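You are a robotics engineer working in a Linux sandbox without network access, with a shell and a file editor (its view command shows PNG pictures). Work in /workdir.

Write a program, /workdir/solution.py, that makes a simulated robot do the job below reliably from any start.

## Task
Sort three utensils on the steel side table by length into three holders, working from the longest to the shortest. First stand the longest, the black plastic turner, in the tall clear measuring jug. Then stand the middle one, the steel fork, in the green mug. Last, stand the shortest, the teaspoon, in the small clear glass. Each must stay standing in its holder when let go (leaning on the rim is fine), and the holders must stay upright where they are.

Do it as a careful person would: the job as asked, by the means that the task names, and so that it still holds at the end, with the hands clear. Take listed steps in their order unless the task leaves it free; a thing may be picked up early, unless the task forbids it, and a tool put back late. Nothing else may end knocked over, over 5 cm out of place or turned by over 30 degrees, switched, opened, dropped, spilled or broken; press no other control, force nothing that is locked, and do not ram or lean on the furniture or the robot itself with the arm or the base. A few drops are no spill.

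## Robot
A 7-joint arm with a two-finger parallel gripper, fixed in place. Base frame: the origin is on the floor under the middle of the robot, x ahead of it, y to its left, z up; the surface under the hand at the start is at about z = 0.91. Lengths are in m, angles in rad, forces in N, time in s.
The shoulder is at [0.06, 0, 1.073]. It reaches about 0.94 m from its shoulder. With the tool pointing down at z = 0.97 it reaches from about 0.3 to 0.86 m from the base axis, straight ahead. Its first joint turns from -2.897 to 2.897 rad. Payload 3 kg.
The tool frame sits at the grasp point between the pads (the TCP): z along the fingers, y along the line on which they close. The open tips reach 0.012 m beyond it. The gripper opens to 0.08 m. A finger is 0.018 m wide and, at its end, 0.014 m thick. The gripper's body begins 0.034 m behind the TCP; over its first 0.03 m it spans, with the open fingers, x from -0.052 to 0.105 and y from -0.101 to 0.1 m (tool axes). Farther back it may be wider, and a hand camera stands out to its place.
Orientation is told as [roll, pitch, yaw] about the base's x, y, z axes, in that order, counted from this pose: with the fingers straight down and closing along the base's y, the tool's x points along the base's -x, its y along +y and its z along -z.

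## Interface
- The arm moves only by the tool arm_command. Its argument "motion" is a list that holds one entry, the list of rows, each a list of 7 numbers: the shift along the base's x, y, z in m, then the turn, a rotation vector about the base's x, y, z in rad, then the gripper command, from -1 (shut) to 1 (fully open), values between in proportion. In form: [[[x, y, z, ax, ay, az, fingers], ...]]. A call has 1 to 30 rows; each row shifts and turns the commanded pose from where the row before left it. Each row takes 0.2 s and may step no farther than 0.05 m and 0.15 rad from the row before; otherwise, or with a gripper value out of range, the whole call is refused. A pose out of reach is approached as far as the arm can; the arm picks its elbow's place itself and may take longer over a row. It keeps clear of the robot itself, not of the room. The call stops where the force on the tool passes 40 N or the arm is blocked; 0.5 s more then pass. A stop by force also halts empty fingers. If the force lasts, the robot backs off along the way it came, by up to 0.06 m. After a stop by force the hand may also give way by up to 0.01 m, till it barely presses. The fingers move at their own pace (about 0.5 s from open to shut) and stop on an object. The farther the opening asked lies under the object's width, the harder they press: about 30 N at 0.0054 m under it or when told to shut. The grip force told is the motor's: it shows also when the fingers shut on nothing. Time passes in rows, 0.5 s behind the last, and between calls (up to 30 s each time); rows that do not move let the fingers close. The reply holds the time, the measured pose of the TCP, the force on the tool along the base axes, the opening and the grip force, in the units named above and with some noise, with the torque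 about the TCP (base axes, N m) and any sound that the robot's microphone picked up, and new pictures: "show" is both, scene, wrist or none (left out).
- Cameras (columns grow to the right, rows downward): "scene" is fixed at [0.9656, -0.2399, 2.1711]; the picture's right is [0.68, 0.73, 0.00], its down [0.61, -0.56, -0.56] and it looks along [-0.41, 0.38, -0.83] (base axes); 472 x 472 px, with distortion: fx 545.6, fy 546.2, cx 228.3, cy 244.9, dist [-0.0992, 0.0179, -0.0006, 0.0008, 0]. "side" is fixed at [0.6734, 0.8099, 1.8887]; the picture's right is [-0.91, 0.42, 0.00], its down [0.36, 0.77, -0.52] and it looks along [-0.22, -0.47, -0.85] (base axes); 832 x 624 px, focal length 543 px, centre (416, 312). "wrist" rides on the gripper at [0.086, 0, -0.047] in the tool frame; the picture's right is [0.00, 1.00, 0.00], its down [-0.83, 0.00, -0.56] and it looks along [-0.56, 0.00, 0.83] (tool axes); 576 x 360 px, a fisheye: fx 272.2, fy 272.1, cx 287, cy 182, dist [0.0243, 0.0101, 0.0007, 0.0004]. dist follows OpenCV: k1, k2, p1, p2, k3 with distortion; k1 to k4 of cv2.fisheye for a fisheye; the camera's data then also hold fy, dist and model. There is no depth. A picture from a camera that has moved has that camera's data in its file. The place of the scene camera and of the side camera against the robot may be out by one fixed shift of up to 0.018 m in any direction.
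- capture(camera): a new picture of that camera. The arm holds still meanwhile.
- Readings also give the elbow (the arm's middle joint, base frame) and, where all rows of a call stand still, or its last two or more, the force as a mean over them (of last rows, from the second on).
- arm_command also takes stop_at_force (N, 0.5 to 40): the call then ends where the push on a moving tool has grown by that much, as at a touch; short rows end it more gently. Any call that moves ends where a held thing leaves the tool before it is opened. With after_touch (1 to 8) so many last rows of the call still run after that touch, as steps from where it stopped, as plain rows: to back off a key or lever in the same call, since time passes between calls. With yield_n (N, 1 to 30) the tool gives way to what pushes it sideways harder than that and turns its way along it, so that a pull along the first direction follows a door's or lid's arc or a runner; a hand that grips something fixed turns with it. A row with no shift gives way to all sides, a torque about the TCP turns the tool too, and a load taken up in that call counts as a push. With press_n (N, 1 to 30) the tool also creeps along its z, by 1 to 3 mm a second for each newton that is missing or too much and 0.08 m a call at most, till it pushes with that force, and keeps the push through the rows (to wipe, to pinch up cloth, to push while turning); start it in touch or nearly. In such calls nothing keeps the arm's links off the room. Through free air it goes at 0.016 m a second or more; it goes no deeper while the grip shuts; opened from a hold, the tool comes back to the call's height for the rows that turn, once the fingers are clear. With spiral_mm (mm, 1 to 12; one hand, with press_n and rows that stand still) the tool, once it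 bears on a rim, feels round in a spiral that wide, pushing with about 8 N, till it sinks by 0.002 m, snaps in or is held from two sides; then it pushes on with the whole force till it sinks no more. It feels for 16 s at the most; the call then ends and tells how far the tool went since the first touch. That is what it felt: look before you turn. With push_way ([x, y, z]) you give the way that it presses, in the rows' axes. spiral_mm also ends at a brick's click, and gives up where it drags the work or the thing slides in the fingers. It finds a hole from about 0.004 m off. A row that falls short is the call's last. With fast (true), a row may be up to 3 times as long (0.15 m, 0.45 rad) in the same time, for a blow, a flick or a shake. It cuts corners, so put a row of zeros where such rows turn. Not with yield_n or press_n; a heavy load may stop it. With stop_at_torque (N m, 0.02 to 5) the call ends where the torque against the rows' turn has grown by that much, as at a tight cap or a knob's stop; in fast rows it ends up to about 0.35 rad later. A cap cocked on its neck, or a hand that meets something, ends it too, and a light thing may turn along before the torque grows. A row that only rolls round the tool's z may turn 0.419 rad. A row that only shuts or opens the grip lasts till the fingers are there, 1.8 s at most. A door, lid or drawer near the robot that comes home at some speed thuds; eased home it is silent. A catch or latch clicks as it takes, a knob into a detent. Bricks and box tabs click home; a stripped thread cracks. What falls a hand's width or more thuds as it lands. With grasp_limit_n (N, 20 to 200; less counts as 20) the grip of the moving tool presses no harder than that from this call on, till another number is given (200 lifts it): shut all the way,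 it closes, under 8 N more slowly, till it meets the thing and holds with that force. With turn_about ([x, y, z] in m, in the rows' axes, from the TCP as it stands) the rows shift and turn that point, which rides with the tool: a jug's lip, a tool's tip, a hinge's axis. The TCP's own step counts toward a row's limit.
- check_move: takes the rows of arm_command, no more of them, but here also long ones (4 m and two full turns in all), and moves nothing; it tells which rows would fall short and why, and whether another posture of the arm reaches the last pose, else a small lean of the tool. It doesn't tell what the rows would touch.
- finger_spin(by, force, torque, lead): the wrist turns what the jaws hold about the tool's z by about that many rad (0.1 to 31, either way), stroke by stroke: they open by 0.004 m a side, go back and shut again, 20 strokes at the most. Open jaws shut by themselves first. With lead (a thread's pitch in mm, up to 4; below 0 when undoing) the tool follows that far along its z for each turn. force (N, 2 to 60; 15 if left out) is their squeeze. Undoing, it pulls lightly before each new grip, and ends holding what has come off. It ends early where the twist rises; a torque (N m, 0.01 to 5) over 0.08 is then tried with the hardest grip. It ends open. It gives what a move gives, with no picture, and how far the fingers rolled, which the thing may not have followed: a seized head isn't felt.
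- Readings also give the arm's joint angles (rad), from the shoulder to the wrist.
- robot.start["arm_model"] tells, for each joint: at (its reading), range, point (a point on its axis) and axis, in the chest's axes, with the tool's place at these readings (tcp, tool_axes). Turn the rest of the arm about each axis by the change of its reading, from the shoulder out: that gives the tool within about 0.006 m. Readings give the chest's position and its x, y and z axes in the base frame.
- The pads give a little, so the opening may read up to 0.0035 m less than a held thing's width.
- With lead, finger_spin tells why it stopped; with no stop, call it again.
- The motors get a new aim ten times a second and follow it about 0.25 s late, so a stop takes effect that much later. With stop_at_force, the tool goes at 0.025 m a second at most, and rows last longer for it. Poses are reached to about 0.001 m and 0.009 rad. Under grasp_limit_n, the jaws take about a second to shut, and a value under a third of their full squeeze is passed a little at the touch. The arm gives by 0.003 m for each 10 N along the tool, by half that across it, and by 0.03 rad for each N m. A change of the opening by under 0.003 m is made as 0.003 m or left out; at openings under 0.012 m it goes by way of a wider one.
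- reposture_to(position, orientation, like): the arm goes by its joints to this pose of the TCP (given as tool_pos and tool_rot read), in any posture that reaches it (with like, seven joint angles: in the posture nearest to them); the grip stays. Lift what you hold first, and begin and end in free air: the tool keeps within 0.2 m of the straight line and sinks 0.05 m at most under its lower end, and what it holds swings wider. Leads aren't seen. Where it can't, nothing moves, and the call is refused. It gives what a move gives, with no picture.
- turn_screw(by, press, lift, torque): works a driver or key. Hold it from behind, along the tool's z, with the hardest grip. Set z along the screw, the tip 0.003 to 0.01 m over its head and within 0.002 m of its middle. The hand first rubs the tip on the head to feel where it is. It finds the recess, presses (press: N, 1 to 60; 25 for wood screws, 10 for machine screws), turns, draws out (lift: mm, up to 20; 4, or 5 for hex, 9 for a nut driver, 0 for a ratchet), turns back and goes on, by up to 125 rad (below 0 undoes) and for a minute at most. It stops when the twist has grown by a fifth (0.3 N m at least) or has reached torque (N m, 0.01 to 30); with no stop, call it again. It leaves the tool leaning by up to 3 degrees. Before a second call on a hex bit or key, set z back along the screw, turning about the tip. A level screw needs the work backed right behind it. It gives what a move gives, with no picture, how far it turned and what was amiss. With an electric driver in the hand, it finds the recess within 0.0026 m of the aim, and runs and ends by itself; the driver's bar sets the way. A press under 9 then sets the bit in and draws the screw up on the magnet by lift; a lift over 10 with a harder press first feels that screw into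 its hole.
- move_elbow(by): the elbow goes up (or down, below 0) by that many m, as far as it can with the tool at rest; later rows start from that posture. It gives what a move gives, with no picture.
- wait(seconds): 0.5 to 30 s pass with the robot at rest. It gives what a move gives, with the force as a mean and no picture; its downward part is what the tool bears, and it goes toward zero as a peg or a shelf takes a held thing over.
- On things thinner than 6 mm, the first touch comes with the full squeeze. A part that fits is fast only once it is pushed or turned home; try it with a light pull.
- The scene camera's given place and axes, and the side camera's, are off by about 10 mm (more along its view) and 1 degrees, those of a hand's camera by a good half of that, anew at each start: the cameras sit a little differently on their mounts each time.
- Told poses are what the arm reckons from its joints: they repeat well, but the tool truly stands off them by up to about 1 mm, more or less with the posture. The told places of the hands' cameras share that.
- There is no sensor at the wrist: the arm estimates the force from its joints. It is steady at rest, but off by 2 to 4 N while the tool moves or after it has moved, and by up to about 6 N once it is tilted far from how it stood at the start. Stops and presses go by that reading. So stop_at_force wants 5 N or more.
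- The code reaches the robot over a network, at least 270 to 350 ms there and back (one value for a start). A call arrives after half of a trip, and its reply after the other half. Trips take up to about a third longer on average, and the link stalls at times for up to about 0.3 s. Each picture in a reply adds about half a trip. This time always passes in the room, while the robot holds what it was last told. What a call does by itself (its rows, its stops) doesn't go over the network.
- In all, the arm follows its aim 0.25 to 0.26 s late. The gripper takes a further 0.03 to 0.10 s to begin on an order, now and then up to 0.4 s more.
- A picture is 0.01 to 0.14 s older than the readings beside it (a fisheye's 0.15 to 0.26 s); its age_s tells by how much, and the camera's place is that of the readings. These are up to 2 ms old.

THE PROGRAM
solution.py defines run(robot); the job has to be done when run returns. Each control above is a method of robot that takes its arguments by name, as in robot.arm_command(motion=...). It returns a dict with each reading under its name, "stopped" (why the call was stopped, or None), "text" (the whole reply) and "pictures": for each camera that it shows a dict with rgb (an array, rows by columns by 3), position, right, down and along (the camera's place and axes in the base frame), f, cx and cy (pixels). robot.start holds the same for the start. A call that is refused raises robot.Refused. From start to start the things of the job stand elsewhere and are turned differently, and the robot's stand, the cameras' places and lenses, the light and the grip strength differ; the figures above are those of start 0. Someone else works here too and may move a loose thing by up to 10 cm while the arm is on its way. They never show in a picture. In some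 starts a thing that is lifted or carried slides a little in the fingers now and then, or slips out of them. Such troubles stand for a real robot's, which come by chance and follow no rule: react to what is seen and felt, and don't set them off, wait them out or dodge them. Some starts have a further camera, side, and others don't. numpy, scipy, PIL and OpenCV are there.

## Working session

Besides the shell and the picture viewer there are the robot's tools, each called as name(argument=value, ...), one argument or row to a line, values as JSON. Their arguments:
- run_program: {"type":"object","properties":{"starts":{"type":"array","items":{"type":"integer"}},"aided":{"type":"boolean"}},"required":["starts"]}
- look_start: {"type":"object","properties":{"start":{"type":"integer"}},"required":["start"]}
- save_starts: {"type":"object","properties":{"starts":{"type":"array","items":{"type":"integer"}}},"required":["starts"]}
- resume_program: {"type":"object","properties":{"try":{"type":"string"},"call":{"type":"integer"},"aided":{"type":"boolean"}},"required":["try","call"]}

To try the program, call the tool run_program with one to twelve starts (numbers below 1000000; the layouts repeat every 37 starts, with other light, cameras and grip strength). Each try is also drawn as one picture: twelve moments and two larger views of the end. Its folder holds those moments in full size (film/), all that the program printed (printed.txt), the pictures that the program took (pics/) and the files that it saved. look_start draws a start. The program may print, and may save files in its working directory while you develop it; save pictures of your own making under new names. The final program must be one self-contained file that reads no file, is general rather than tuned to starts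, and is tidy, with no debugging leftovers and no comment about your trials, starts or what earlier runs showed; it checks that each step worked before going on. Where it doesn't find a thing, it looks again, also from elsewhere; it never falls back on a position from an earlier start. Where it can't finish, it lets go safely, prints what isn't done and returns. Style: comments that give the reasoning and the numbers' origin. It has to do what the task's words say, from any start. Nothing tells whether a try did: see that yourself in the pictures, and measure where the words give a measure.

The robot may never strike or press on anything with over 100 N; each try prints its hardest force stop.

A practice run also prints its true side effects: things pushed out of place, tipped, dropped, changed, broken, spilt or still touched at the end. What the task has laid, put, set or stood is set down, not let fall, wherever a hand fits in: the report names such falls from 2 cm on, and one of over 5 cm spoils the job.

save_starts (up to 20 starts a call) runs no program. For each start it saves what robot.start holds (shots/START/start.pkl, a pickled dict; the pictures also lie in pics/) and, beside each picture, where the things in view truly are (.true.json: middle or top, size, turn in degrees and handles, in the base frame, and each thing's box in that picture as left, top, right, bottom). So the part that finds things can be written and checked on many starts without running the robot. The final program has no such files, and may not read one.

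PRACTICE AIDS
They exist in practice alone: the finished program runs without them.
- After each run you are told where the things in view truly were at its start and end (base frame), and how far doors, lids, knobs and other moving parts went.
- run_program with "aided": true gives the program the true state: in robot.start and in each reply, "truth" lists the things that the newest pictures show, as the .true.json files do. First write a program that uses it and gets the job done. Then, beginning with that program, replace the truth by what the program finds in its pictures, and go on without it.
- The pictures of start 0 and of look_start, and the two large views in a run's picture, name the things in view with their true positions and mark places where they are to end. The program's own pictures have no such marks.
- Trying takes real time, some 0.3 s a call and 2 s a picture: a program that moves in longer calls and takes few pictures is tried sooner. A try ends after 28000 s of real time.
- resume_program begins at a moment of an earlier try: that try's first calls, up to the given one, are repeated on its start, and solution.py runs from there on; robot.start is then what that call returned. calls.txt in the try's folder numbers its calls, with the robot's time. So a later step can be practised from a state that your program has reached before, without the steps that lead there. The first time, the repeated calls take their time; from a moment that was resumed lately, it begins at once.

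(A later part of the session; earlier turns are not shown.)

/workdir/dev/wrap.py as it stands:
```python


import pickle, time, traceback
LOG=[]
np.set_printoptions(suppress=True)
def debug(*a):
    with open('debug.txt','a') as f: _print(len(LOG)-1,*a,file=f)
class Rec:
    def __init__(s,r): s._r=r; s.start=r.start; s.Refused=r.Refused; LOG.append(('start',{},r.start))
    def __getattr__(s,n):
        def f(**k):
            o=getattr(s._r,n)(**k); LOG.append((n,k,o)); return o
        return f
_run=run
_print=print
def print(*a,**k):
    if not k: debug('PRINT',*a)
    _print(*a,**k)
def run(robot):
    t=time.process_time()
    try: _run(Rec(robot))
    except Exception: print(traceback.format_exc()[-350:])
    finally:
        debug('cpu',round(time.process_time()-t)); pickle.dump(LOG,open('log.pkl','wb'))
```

run_program(
  starts=[55,92,48,46,39,41,42,44,50,52,53,54],
  aided=true,
)

```text
start 55: the program ran to its end; ended at 375 s after 210 calls; force stops 0; side effects: none; picture: runs/019_start55/film.png
truly, at the start (base frame, m): black turner middle [0.186, 0.358, 0.932], turned -85.0 degrees; measuring jug middle [0.642, -0.027, 0.982], turned 20.0 degrees; fork middle [0.542, 0.235, 0.921], turned 30.0 degrees; tea mug middle [0.437, 0.41, 0.957], turned 87.0 degrees; teaspoon middle [0.45, 0.762, 0.917], turned 41.0 degrees; small glass middle [0.721, 0.534, 0.95], turned -57.0 degrees
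truly, at the end (base frame, m): black turner middle [0.644, -0.05, 1.009], turned -49.0 degrees; measuring jug middle [0.642, -0.028, 0.982], turned 20.0 degrees; fork middle [0.434, 0.418, 0.998], turned -85.0 degrees; tea mug middle [0.437, 0.41, 0.957], turned 87.0 degrees; teaspoon middle [0.738, 0.531, 0.975], turned 167.0 degrees; small glass middle [0.721, 0.534, 0.95], turned -57.0 degrees; kitchen roll middle [0.999, 0.292, 1.025], turned 135.0 degrees
truly, parts that move: pail handle turns from 0 (shut) to 190 (open) degrees: -0 at the start, -0 to -0 on the way, -0 at the end
Trouble: the utensil slipped out of the fingers.
The turner stands in the measuring jug.
The fork stands in the green mug.
The teaspoon stands in the small glass.

start 92: the program ran to its end; ended at 486 s after 274 calls; force stops 1, the hardest at 40 N; side effects: none; picture: runs/019_start92/film.png
truly, at the start (base frame, m): black turner middle [0.186, 0.358, 0.932], turned -85.0 degrees; measuring jug middle [0.642, -0.027, 0.982], turned 20.0 degrees; fork middle [0.542, 0.235, 0.921], turned 30.0 degrees; tea mug middle [0.437, 0.41, 0.957], turned 87.0 degrees; teaspoon middle [0.45, 0.762, 0.917], turned 41.0 degrees; small glass middle [0.721, 0.534, 0.95], turned -57.0 degrees; white dish middle [0.172, 0.407, 0.921], turned 135.0 degrees
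truly, at the end (base frame, m): black turner middle [0.649, -0.054, 1.013], turned -46.0 degrees; measuring jug middle [0.642, -0.027, 0.982], turned 20.0 degrees; fork middle [0.436, 0.419, 0.998], turned -88.0 degrees; tea mug middle [0.437, 0.41, 0.957], turned 87.0 degrees; teaspoon middle [0.739, 0.53, 0.976], turned 178.0 degrees; small glass middle [0.721, 0.534, 0.95], turned -57.0 degrees; kitchen roll middle [0.999, 0.292, 1.025], turned 135.0 degrees
truly, parts that move: pail handle turns from 0 (shut) to 190 (open) degrees: -0 at the start, -0 to -0 on the way, -0 at the end
Trouble: the utensil slipped out of the fingers.
Trouble: the utensil slipped out of the fingers.
Trouble: the utensil slipped out of the fingers.
Trouble: the utensil slipped out of the fingers.
Trouble: the teaspoon slipped out of the fingers.
The turner stands in the measuring jug.
The fork stands in the green mug.
The teaspoon stands in the small glass.

start 48: the program ran to its end; ended at 310 s after 165 calls; force stops 0; side effects: none; picture: runs/019_start48/film.png
truly, at the start (base frame, m): black turner middle [0.151, 0.323, 0.932], turned -85.0 degrees; measuring jug middle [0.554, 0.029, 0.982], turned -22.0 degrees; fork middle [0.67, 0.163, 0.921], turned -59.0 degrees; tea mug middle [0.501, 0.356, 0.957], turned -10.0 degrees; teaspoon middle [0.7, 0.482, 0.917], turned -49.0 degrees; small glass middle [0.385, 0.305, 0.95], turned 59.0 degrees
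truly, at the end (base frame, m): black turner middle [0.556, 0.017, 1.009], turned -49.0 degrees; measuring jug middle [0.554, 0.029, 0.982], turned -22.0 degrees; fork middle [0.48, 0.386, 0.998], turned -80.0 degrees; tea mug middle [0.501, 0.357, 0.957], turned -10.0 degrees; teaspoon middle [0.386, 0.324, 0.975], turned -95.0 degrees; small glass middle [0.385, 0.306, 0.95], turned 59.0 degrees; white dish middle [0.136, 0.372, 0.921], turned 135.0 degrees
Trouble: the utensil slipped out of the fingers.
The turner stands in the measuring jug.
The fork stands in the green mug.
The teaspoon stands in the small glass.

start 46: the program ran to its end; ended at 290 s after 170 calls; force stops 0; side effects: none; picture: runs/019_start46/film.png
truly, at the start (base frame, m): black turner middle [0.186, 0.429, 0.932], turned -85.0 degrees; measuring jug middle [0.675, 0.167, 0.982], turned -83.0 degrees; fork middle [0.757, 0.416, 0.921], turned -2.0 degrees; tea mug middle [0.384, 0.224, 0.957], turned -7.0 degrees; teaspoon middle [0.355, 0.727, 0.917], turned -74.0 degrees; small glass middle [0.434, 0.536, 0.95], turned 118.0 degrees
truly, at the end (base frame, m): black turner middle [0.697, 0.175, 1.009], turned -15.0 degrees; measuring jug middle [0.676, 0.166, 0.982], turned -83.0 degrees; fork middle [0.344, 0.211, 0.998], turned 32.0 degrees; tea mug middle [0.384, 0.224, 0.957], turned -7.0 degrees; teaspoon middle [0.417, 0.54, 0.975], turned -16.0 degrees; small glass middle [0.434, 0.536, 0.95], turned 118.0 degrees; white dish middle [0.172, 0.478, 0.921], turned 135.0 degrees; greasing pad middle [0.368, 0.863, 0.942], turned 135.0 degrees
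The turner stands in the measuring jug.
The fork stands in the green mug.
The teaspoon stands in the small glass.

start 39: the program ran to its end; ended at 330 s after 187 calls; force stops 0; side effects: none; picture: runs/019_start39/film.png
truly, at the start (base frame, m): black turner middle [0.222, 0.394, 0.932], turned -85.0 degrees; measuring jug middle [0.548, 0.058, 0.982], turned -127.0 degrees; fork middle [0.525, 0.401, 0.921], turned 135.0 degrees; tea mug middle [0.446, 0.337, 0.957], turned -22.0 degrees; teaspoon middle [0.709, 0.426, 0.917], turned -166.0 degrees; small glass middle [0.639, 0.649, 0.95], turned -6.0 degrees; cured ham slice middle [0.087, 0.603, 0.953], its own corners [[0.105, 0.643, 0.953], [0.046, 0.586, 0.951], [0.068, 0.559, 0.957], [0.13, 0.618, 0.955]], 64% lying open; cured ham slice middle [0.008, 0.566, 0.958], its own corners [[0.033, 0.569, 0.951], [0.0, 0.589, 0.951], [-0.007, 0.571, 0.973], [0.017, 0.558, 0.972]], 38% lying open; white dish middle [0.207, 0.443, 0.921], turned 135.0 degrees; cured ham slice middle [0.004, 0.593, 0.96], its own corners [[0.036, 0.581, 0.966], [-0.009, 0.617, 0.968], [-0.028, 0.581, 0.958], [-0.001, 0.572, 0.975]], 54% lying open; ham slice middle [0.044, 0.648, 0.961], its own corners [[0.061, 0.65, 0.976], [0.037, 0.674, 0.964], [0.021, 0.629, 0.966], [0.056, 0.632, 0.969]], 46% lying open; cured ham slice middle [0.022, 0.626, 0.956], its own corners [[0.058, 0.612, 0.954], [0.02, 0.648, 0.966], [-0.011, 0.628, 0.953], [0.021, 0.618, 0.968]], 37% lying open; cured ham slice middle [0.003, 0.596, 0.95], its own corners [[0.062, 0.584, 0.95], [-0.018, 0.658, 0.95], [-0.054, 0.598, 0.95], [0.011, 0.537, 0.95]], 100% lying open; cured ham slice middle [-0.029, 0.6, 0.957], its own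 corners [[-0.007, 0.612, 0.955], [-0.028, 0.618, 0.972], [-0.041, 0.574, 0.964], [-0.019, 0.583, 0.951]], 31% lying open; ham slice middle [0.072, 0.662, 0.95], its own corners [[0.132, 0.645, 0.95], [0.066, 0.72, 0.95], [0.015, 0.684, 0.95], [0.077, 0.604, 0.95]], 100% lying open; ham slice middle [0.047, 0.669, 0.959], its own corners [[0.06, 0.656, 0.981], [0.039, 0.673, 0.974], [0.019, 0.657, 0.954], [0.067, 0.645, 0.957]], 35% lying open
truly, at the end (base frame, m): black turner middle [0.579, 0.058, 1.009], turned -27.0 degrees; measuring jug middle [0.549, 0.058, 0.982], turned -127.0 degrees; fork middle [0.403, 0.341, 0.998], turned 10.0 degrees; tea mug middle [0.446, 0.337, 0.957], turned -22.0 degrees; teaspoon middle [0.656, 0.656, 0.975], turned -152.0 degrees; small glass middle [0.639, 0.649, 0.95], turned -6.0 degrees; greasing pad middle [0.403, 0.827, 0.942], turned 135.0 degrees
Trouble: the utensil slipped out of the fingers.
Trouble: the utensil slipped out of the fingers.
The turner stands in the measuring jug.
The fork stands in the green mug.
The teaspoon stands in the small glass.

start 41: the program ran to its end; ended at 365 s after 201 calls; force stops 0; side effects: none; picture: runs/019_start41/film.png
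truly, at the start (base frame, m): black turner middle [0.186, 0.429, 0.932], turned -85.0 degrees; measuring jug middle [0.7, 0.18, 0.982], turned 104.0 degrees; fork middle [0.474, 0.388, 0.921], turned -48.0 degrees; tea mug middle [0.397, 0.233, 0.957], turned 155.0 degrees; teaspoon middle [0.566, 0.46, 0.917], turned -180.0 degrees; small glass middle [0.302, 0.665, 0.95], turned -94.0 degrees; white dish middle [0.172, 0.478, 0.921], turned 135.0 degrees
truly, at the end (base frame, m): black turner middle [0.727, 0.158, 1.009], turned -19.0 degrees; measuring jug middle [0.701, 0.18, 0.982], turned 103.0 degrees; fork middle [0.387, 0.225, 0.998], turned 2.0 degrees; tea mug middle [0.398, 0.233, 0.957], turned 155.0 degrees; teaspoon middle [0.284, 0.669, 0.975], turned -9.0 degrees; small glass middle [0.302, 0.665, 0.95], turned -94.0 degrees; ham slice middle [0.114, 0.776, 0.956], its own corners [[0.149, 0.761, 0.956], [0.084, 0.808, 0.954], [0.067, 0.784, 0.958], [0.126, 0.736, 0.953]], 30% lying open; ham slice middle [0.107, 0.761, 0.95], its own corners [[0.164, 0.757, 0.95], [0.1, 0.819, 0.95], [0.047, 0.785, 0.95], [0.116, 0.704, 0.95]], 100% lying open; ham slice middle [0.079, 0.73, 0.958], its own corners [[0.12, 0.707, 0.952], [0.046, 0.764, 0.95], [0.043, 0.759, 0.953], [0.128, 0.703, 0.955]], 28% lying open; greasing pad middle [0.368, 0.863, 0.942], turned 135.0 degrees; cured ham slice middle [0.052, 0.638, 0.953], its own corners [[0.07, 0.678, 0.953], [0.01, 0.621, 0.951], [0.033, 0.594, 0.957], [0.095, 0.654, 0.955]], 64% lying open; white dish middle [0.172, 0.478, 0.921], turned 135.0 degrees; ham slice middle [0.037, 0.698, 0.95], its own corners [[0.097, 0.681, 0.95], [0.031, 0.755, 0.95], [-0.02, 0.719, 0.95], [0.042, 0.639, 0.95]],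 100% lying open; drain shelf middle [0.037, 0.697, 0.931], turned 133.0 degrees; ham slice middle [0.009, 0.683, 0.961], its own corners [[0.026, 0.686, 0.976], [0.002, 0.709, 0.964], [-0.014, 0.664, 0.966], [0.021, 0.667, 0.969]], 46% lying open; ham pan middle [0.037, 0.697, 0.943], turned 133.0 degrees
Trouble: the utensil slipped out of the fingers.
Trouble: the fork is not where it was.
Trouble: the utensil slipped out of the fingers.
The turner stands in the measuring jug.
The fork stands in the green mug.
The teaspoon stands in the small glass.

start 42: the program ran to its end; ended at 1043 s after 559 calls; force stops 0; side effects: none; picture: runs/019_start42/film.png
truly, at the start (base frame, m): black turner middle [0.186, 0.288, 0.932], turned -85.0 degrees; measuring jug middle [0.579, -0.139, 0.982], turned -82.0 degrees; fork middle [0.699, 0.047, 0.921], turned -33.0 degrees; tea mug middle [0.43, 0.182, 0.957], turned 102.0 degrees; teaspoon middle [0.655, 0.537, 0.917], turned -139.0 degrees; small glass middle [0.68, 0.252, 0.95], turned -84.0 degrees
truly, at the end (base frame, m): black turner middle [0.593, -0.142, 1.009], turned -48.0 degrees; measuring jug middle [0.579, -0.138, 0.982], turned -83.0 degrees; fork middle [0.421, 0.188, 0.998], turned -60.0 degrees; tea mug middle [0.43, 0.182, 0.957], turned 102.0 degrees; teaspoon middle [0.668, 0.265, 0.976], turned -44.0 degrees; small glass middle [0.68, 0.252, 0.95], turned -84.0 degrees; kitchen roll middle [0.965, 0.095, 1.025], turned 135.0 degrees
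Trouble: the teaspoon is nowhere to be seen.
Trouble: the teaspoon is not where it was.
Trouble: no grip reaches the teaspoon.
Trouble: the teaspoon is not where it was.
Trouble: the teaspoon is nowhere to be seen.
Trouble: the teaspoon is not where it was.
Trouble: the teaspoon is nowhere to be seen.
Trouble: the teaspoon is nowhere to be seen.
The turner stands in the measuring jug.
The fork stands in the green mug.
The teaspoon stands in the small glass.

start 44: the program ran to its end; ended at 336 s after 182 calls; force stops 0; side effects: none; picture: runs/019_start44/film.png
truly, at the start (base frame, m): black turner middle [0.186, 0.358, 0.932], turned -85.0 degrees; measuring jug middle [0.493, 0.182, 0.982], turned -168.0 degrees; fork middle [0.783, 0.124, 0.921], turned 76.0 degrees; tea mug middle [0.656, 0.335, 0.957], turned -135.0 degrees; teaspoon middle [0.697, 0.564, 0.917], turned 117.0 degrees; small glass middle [0.33, 0.53, 0.95], turned 116.0 degrees
truly, at the end (base frame, m): black turner middle [0.529, 0.174, 1.009], turned -28.0 degrees; measuring jug middle [0.494, 0.182, 0.982], turned -167.0 degrees; fork middle [0.694, 0.34, 0.998], turned 164.0 degrees; tea mug middle [0.656, 0.334, 0.957], turned -135.0 degrees; teaspoon middle [0.312, 0.531, 0.975], turned -2.0 degrees; small glass middle [0.33, 0.53, 0.95], turned 116.0 degrees; greasing pad middle [0.368, 0.792, 0.942], turned 135.0 degrees; white dish middle [0.172, 0.407, 0.921], turned 135.0 degrees; ham slice middle [0.114, 0.706, 0.956], its own corners [[0.149, 0.69, 0.956], [0.084, 0.737, 0.954], [0.067, 0.713, 0.958], [0.126, 0.665, 0.953]], 30% lying open; ham slice middle [0.107, 0.691, 0.95], its own corners [[0.164, 0.687, 0.95], [0.1, 0.748, 0.95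], [0.047, 0.714, 0.95], [0.116, 0.633, 0.95]], 100% lying open; ham slice middle [0.079, 0.659, 0.958], its own corners [[0.12, 0.637, 0.952], [0.046, 0.693, 0.95], [0.043, 0.688, 0.953], [0.128, 0.633, 0.955]], 28% lying open; cured ham slice middle [0.052, 0.567, 0.953], its own corners [[0.07, 0.608, 0.953], [0.01, 0.55, 0.951], [0.033, 0.523, 0.957], [0.095, 0.583, 0.955]], 64% lying open; ham slice middle [0.037, 0.627, 0.95], its own corners [[0.097, 0.61, 0.95], [0.031, 0.684, 0.95], [-0.02, 0.649, 0.95], [0.042, 0.568, 0.95]], 100% lying open; drain shelf middle [0.037, 0.626, 0.931], turned 133.0 degrees; ham pan middle [0.037, 0.626, 0.943], turned 133.0 degrees; ham slice middle [0.009, 0.612, 0.961], its own corners [[0.026, 0.615, 0.976], [0.002, 0.639, 0.964], [-0.014, 0.594, 0.966], [0.021, 0.596, 0.969]], 46% lying open
The turner stands in the measuring jug.
The fork stands in the green mug.
The teaspoon stands in the small glass.

start 50: the program ran to its end; ended at 305 s after 165 calls; force stops 0; side effects: none; picture: runs/019_start50/film.png
truly, at the start (base frame, m): black turner middle [0.151, 0.394, 0.932], turned -85.0 degrees; measuring jug middle [0.545, 0.022, 0.982], turned -78.0 degrees; fork middle [0.482, 0.543, 0.921], turned 113.0 degrees; tea mug middle [0.41, 0.283, 0.957], turned -139.0 degrees; teaspoon middle [0.506, 0.67, 0.917], turned -39.0 degrees; small glass middle [0.583, 0.409, 0.95], turned -82.0 degrees
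truly, at the end (base frame, m): black turner middle [0.564, 0.026, 1.009], turned -25.0 degrees; measuring jug middle [0.545, 0.022, 0.982], turned -78.0 degrees; fork middle [0.4, 0.308, 0.998], turned -31.0 degrees; tea mug middle [0.41, 0.283, 0.957], turned -139.0 degrees; teaspoon middle [0.582, 0.427, 0.975], turned -91.0 degrees; small glass middle [0.583, 0.41, 0.95], turned -82.0 degrees; kitchen roll middle [0.844, 0.207, 1.025], turned 135.0 degrees
truly, parts that move: pail handle turns from 0 (shut) to 190 (open) degrees: -0 at the start, -0 to -0 on the way, -0 at the end
The turner stands in the measuring jug.
The fork stands in the green mug.
The teaspoon stands in the small glass.

start 52: the program ran to its end; ended at 321 s after 163 calls; force stops 0; side effects: none; picture: runs/019_start52/film.png
truly, at the start (base frame, m): black turner middle [0.435, 0.122, 0.932], turned -129.0 degrees; measuring jug middle [0.466, -0.405, 0.982], turned -142.0 degrees; fork middle [0.759, -0.149, 0.921], turned -93.0 degrees; tea mug middle [0.545, -0.086, 0.957], turned 126.0 degrees; teaspoon middle [0.645, 0.094, 0.917], turned 123.0 degrees; small glass middle [0.881, -0.108, 0.95], turned -167.0 degrees; white dish middle [0.459, 0.167, 0.921], turned 90.0 degrees; cured ham slice middle [0.488, 0.365, 0.953], its own corners [[0.529, 0.38, 0.953], [0.446, 0.382, 0.951], [0.443, 0.347, 0.957], [0.529, 0.346, 0.955]], 64% lying open; cured ham slice middle [0.406, 0.394, 0.958], its own corners [[0.425, 0.379, 0.951], [0.417, 0.416, 0.951], [0.399, 0.409, 0.973], [0.406, 0.383, 0.972]], 38% lying open; ham slice middle [0.489, 0.427, 0.961], its own corners [[0.503, 0.417, 0.976], [0.503, 0.45, 0.964], [0.459, 0.43, 0.966], [0.486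, 0.407, 0.969]], 46% lying open; cured ham slice middle [0.422, 0.417, 0.96], its own corners [[0.436, 0.386, 0.966], [0.43, 0.443, 0.968], [0.391, 0.431, 0.958], [0.403, 0.406, 0.975]], 54% lying open; ham slice middle [0.571, 0.41, 0.958], its own corners [[0.585, 0.366, 0.952], [0.573, 0.458, 0.95], [0.567, 0.457, 0.953], [0.588, 0.357, 0.955]], 28% lying open; ham slice middle [0.519, 0.418, 0.95], its own corners [[0.55, 0.363, 0.95], [0.556, 0.462, 0.95], [0.494, 0.473, 0.95], [0.481, 0.372, 0.95]], 100% lying open; cured ham slice middle [0.458, 0.427, 0.956], its own corners [[0.474, 0.392, 0.954], [0.472, 0.444, 0.966], [0.436, 0.451, 0.953], [0.451, 0.422, 0.968]], 37% lying open; ham slice middle [0.506, 0.44, 0.959], its own corners [[0.506, 0.422, 0.981], [0.503, 0.449, 0.974], [0.477, 0.451, 0.954], [0.503, 0.409, 0.957]], 35% lying open; drain shelf middle [0.519, 0.417, 0.931], turned 88.0 degrees
truly, at the end (base frame, m): black turner middle [0.471, -0.419, 1.009], turned -106.0 degrees; measuring jug middle [0.466, -0.405, 0.982], turned -142.0 degrees; fork middle [0.534, -0.085, 0.998], turned -39.0 degrees; tea mug middle [0.545, -0.086, 0.957], turned 126.0 degrees; teaspoon middle [0.894, -0.121, 0.976], turned 136.0 degrees; small glass middle [0.881, -0.108, 0.95], turned -167.0 degrees; kitchen roll middle [0.85, -0.539, 1.025], turned 90.0 degrees
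The turner stands in the measuring jug.
The fork stands in the green mug.
The teaspoon stands in the small glass.

start 53: the program ran to its end; ended at 320 s after 176 calls; force stops 0; side effects: none; picture: runs/019_start53/film.png
truly, at the start (base frame, m): black turner middle [0.116, 0.358, 0.932], turned -85.0 degrees; measuring jug middle [0.603, 0.075, 0.982], turned -60.0 degrees; fork middle [0.622, 0.361, 0.921], turned 129.0 degrees; tea mug middle [0.365, 0.301, 0.957], turned 174.0 degrees; teaspoon middle [0.464, 0.396, 0.917], turned -10.0 degrees; small glass middle [0.192, 0.535, 0.95], turned -55.0 degrees
truly, at the end (base frame, m): black turner middle [0.617, 0.078, 1.009], turned -24.0 degrees; measuring jug middle [0.603, 0.075, 0.982], turned -60.0 degrees; fork middle [0.361, 0.285, 0.998], turned 32.0 degrees; tea mug middle [0.365, 0.301, 0.957], turned 174.0 degrees; teaspoon middle [0.18, 0.549, 0.975], turned -44.0 degrees; small glass middle [0.191, 0.535, 0.95], turned -55.0 degrees; white dish middle [0.101, 0.407, 0.921], turned 135.0 degrees; cured ham slice middle [-0.019, 0.567, 0.953], its own corners [[-0.001, 0.608, 0.953], [-0.06, 0.55, 0.951], [-0.038, 0.523, 0.957], [0.024, 0.583, 0.955]], 64% lying open; ham slice middle [0.008, 0.659, 0.958], its own corners [[0.049, 0.637, 0.952], [-0.025, 0.693, 0.95], [-0.028, 0.688, 0.953], [0.057, 0.633, 0.955]], 28% lying open; ham slice middle [0.043, 0.706, 0.956], its own corners [[0.079, 0.69, 0.956], [0.013, 0.737, 0.954], [-0.004, 0.713, 0.958], [0.055, 0.665, 0.953]], 30% lying open; ham slice middle [0.036, 0.691, 0.95], its own corners [[0.093, 0.687, 0.95], [0.03, 0.748, 0.95], [-0.024, 0.714, 0.95], [0.046, 0.633, 0.95]], 100% lying open; ham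 slice middle [-0.034, 0.627, 0.95], its own corners [[0.026, 0.61, 0.95], [-0.04, 0.684, 0.95], [-0.091, 0.649, 0.95], [-0.029, 0.568, 0.95]], 100% lying open; drain shelf middle [-0.033, 0.626, 0.931], turned 133.0 degrees; ham slice middle [-0.062, 0.612, 0.961], its own corners [[-0.045, 0.615, 0.976], [-0.069, 0.639, 0.964], [-0.085, 0.594, 0.966], [-0.05, 0.596, 0.969]], 46% lying open; ham slice middle [-0.059, 0.633, 0.959], its own corners [[-0.046, 0.621, 0.981], [-0.067, 0.637, 0.974], [-0.087, 0.621, 0.954], [-0.039, 0.609, 0.957]], 35% lying open; ham pan middle [-0.033, 0.626, 0.943], turned 133.0 degrees
The turner stands in the measuring jug.
The fork stands in the green mug.
The teaspoon stands in the small glass.

start 54: the program ran to its end; ended at 284 s after 151 calls; force stops 0; side effects: none; picture: runs/019_start54/film.png
truly, at the start (base frame, m): black turner middle [0.186, 0.288, 0.932], turned -85.0 degrees; measuring jug middle [0.654, -0.155, 0.982], turned -109.0 degrees; fork middle [0.763, 0.159, 0.921], turned -132.0 degrees; tea mug middle [0.435, 0.07, 0.957], turned 100.0 degrees; teaspoon middle [0.662, 0.369, 0.917], turned -130.0 degrees; small glass middle [0.452, 0.487, 0.95], turned -162.0 degrees; white dish middle [0.172, 0.337, 0.921], turned 135.0 degrees
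truly, at the end (base frame, m): black turner middle [0.682, -0.163, 1.015], turned -44.0 degrees; measuring jug middle [0.654, -0.155, 0.982], turned -110.0 degrees; fork middle [0.412, 0.053, 0.998], turned -3.0 degrees; tea mug middle [0.436, 0.07, 0.957], turned 100.0 degrees; teaspoon middle [0.434, 0.491, 0.975], turned -12.0 degrees; small glass middle [0.452, 0.487, 0.95], turned -162.0 degrees; greasing pad middle [0.368, 0.721, 0.942], turned 135.0 degrees; white dish middle [0.172, 0.337, 0.921], turned 135.0 degrees
The turner stands in the measuring jug.
The fork stands in the green mug.
The teaspoon stands in the small glass.
```

```bash
cd /workdir/dev; export OMP_NUM_THREADS=1; timeout 500 python audit.py '019*'; wc -l /workdir/src/*; cat mku.sh mk.sh
```

```text
019_start39 SLIP sp@134 2s 7cm z0.99 | "utensil slipped out of"@134 | stop@134 | SLIP sp@150 2s 8cm z1.01 | "utensil slipped out of"@150 | stop@150
019_start41 SLIP fo@103 2s 8cm z1.00 | "utensil slipped out of"@103 | stop@103 | fo>75@115 | "fork is not where it w"@116 | SLIP sp@164 5s 15cm z1.04 | "utensil slipped out of"@164 | stop@164
019_start42 "teaspoon is nowhere to"@81 | "teaspoon is not where "@188 | "rip reaches the teaspo"@222 | "teaspoon is not where "@277 | "teaspoon is nowhere to"@329 | "teaspoon is not where "@377 | "teaspoon is nowhere to"@418 | "teaspoon is nowhere to"@462
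019_start44 stop@91
019_start46 
019_start48 SLIP fo@104 2s 7cm z0.99 | "utensil slipped out of"@104 | stop@104
019_start50 
019_start52 stop@122
019_start53 
019_start54 
019_start55 SLIP tu@53 2s 8cm z1.02 | "utensil slipped out of"@53 | stop@53 | stop@105 | stop@140
019_start92 SLIP tu@52 2s 8cm z1.02 | "utensil slipped out of"@52 | stop@52 | SLIP tu@87 2s 8cm z1.01 | "utensil slipped out of"@87 | stop@87 | stop@183 | stop@201 | SLIP sp@203 2s 8cm z1.00 | "utensil slipped out of"@203 | SLIP sp@227 2s 8cm z1.00 | "utensil slipped out of"@227 | stop@227 | SLIP sp@264 24s 70cm z1.04 | "teaspoon slipped out o"@264 | stop@264
   81 /workdir/src/p0_head.py
  212 /workdir/src/p1_shapes.py
  192 /workdir/src/p2_arm.py
  106 /workdir/src/p3_body.py
  286 /workdir/src/p4_view.py
  200 /workdir/src/p5_eyes.py
  492 /workdir/src/p6_job.py
 1569 total
#!/bin/sh
cd /workdir/dev; S=../src; ./mk.sh $S/p0_head.py $S/p1_shapes.py $S/p2_arm.py $S/p3_body.py $S/p4_view.py $S/p5_eyes.py $S/p6_job.py wrap.py
#!/bin/sh
cd /workdir/dev; cat "$@" > /workdir/solution.py
```

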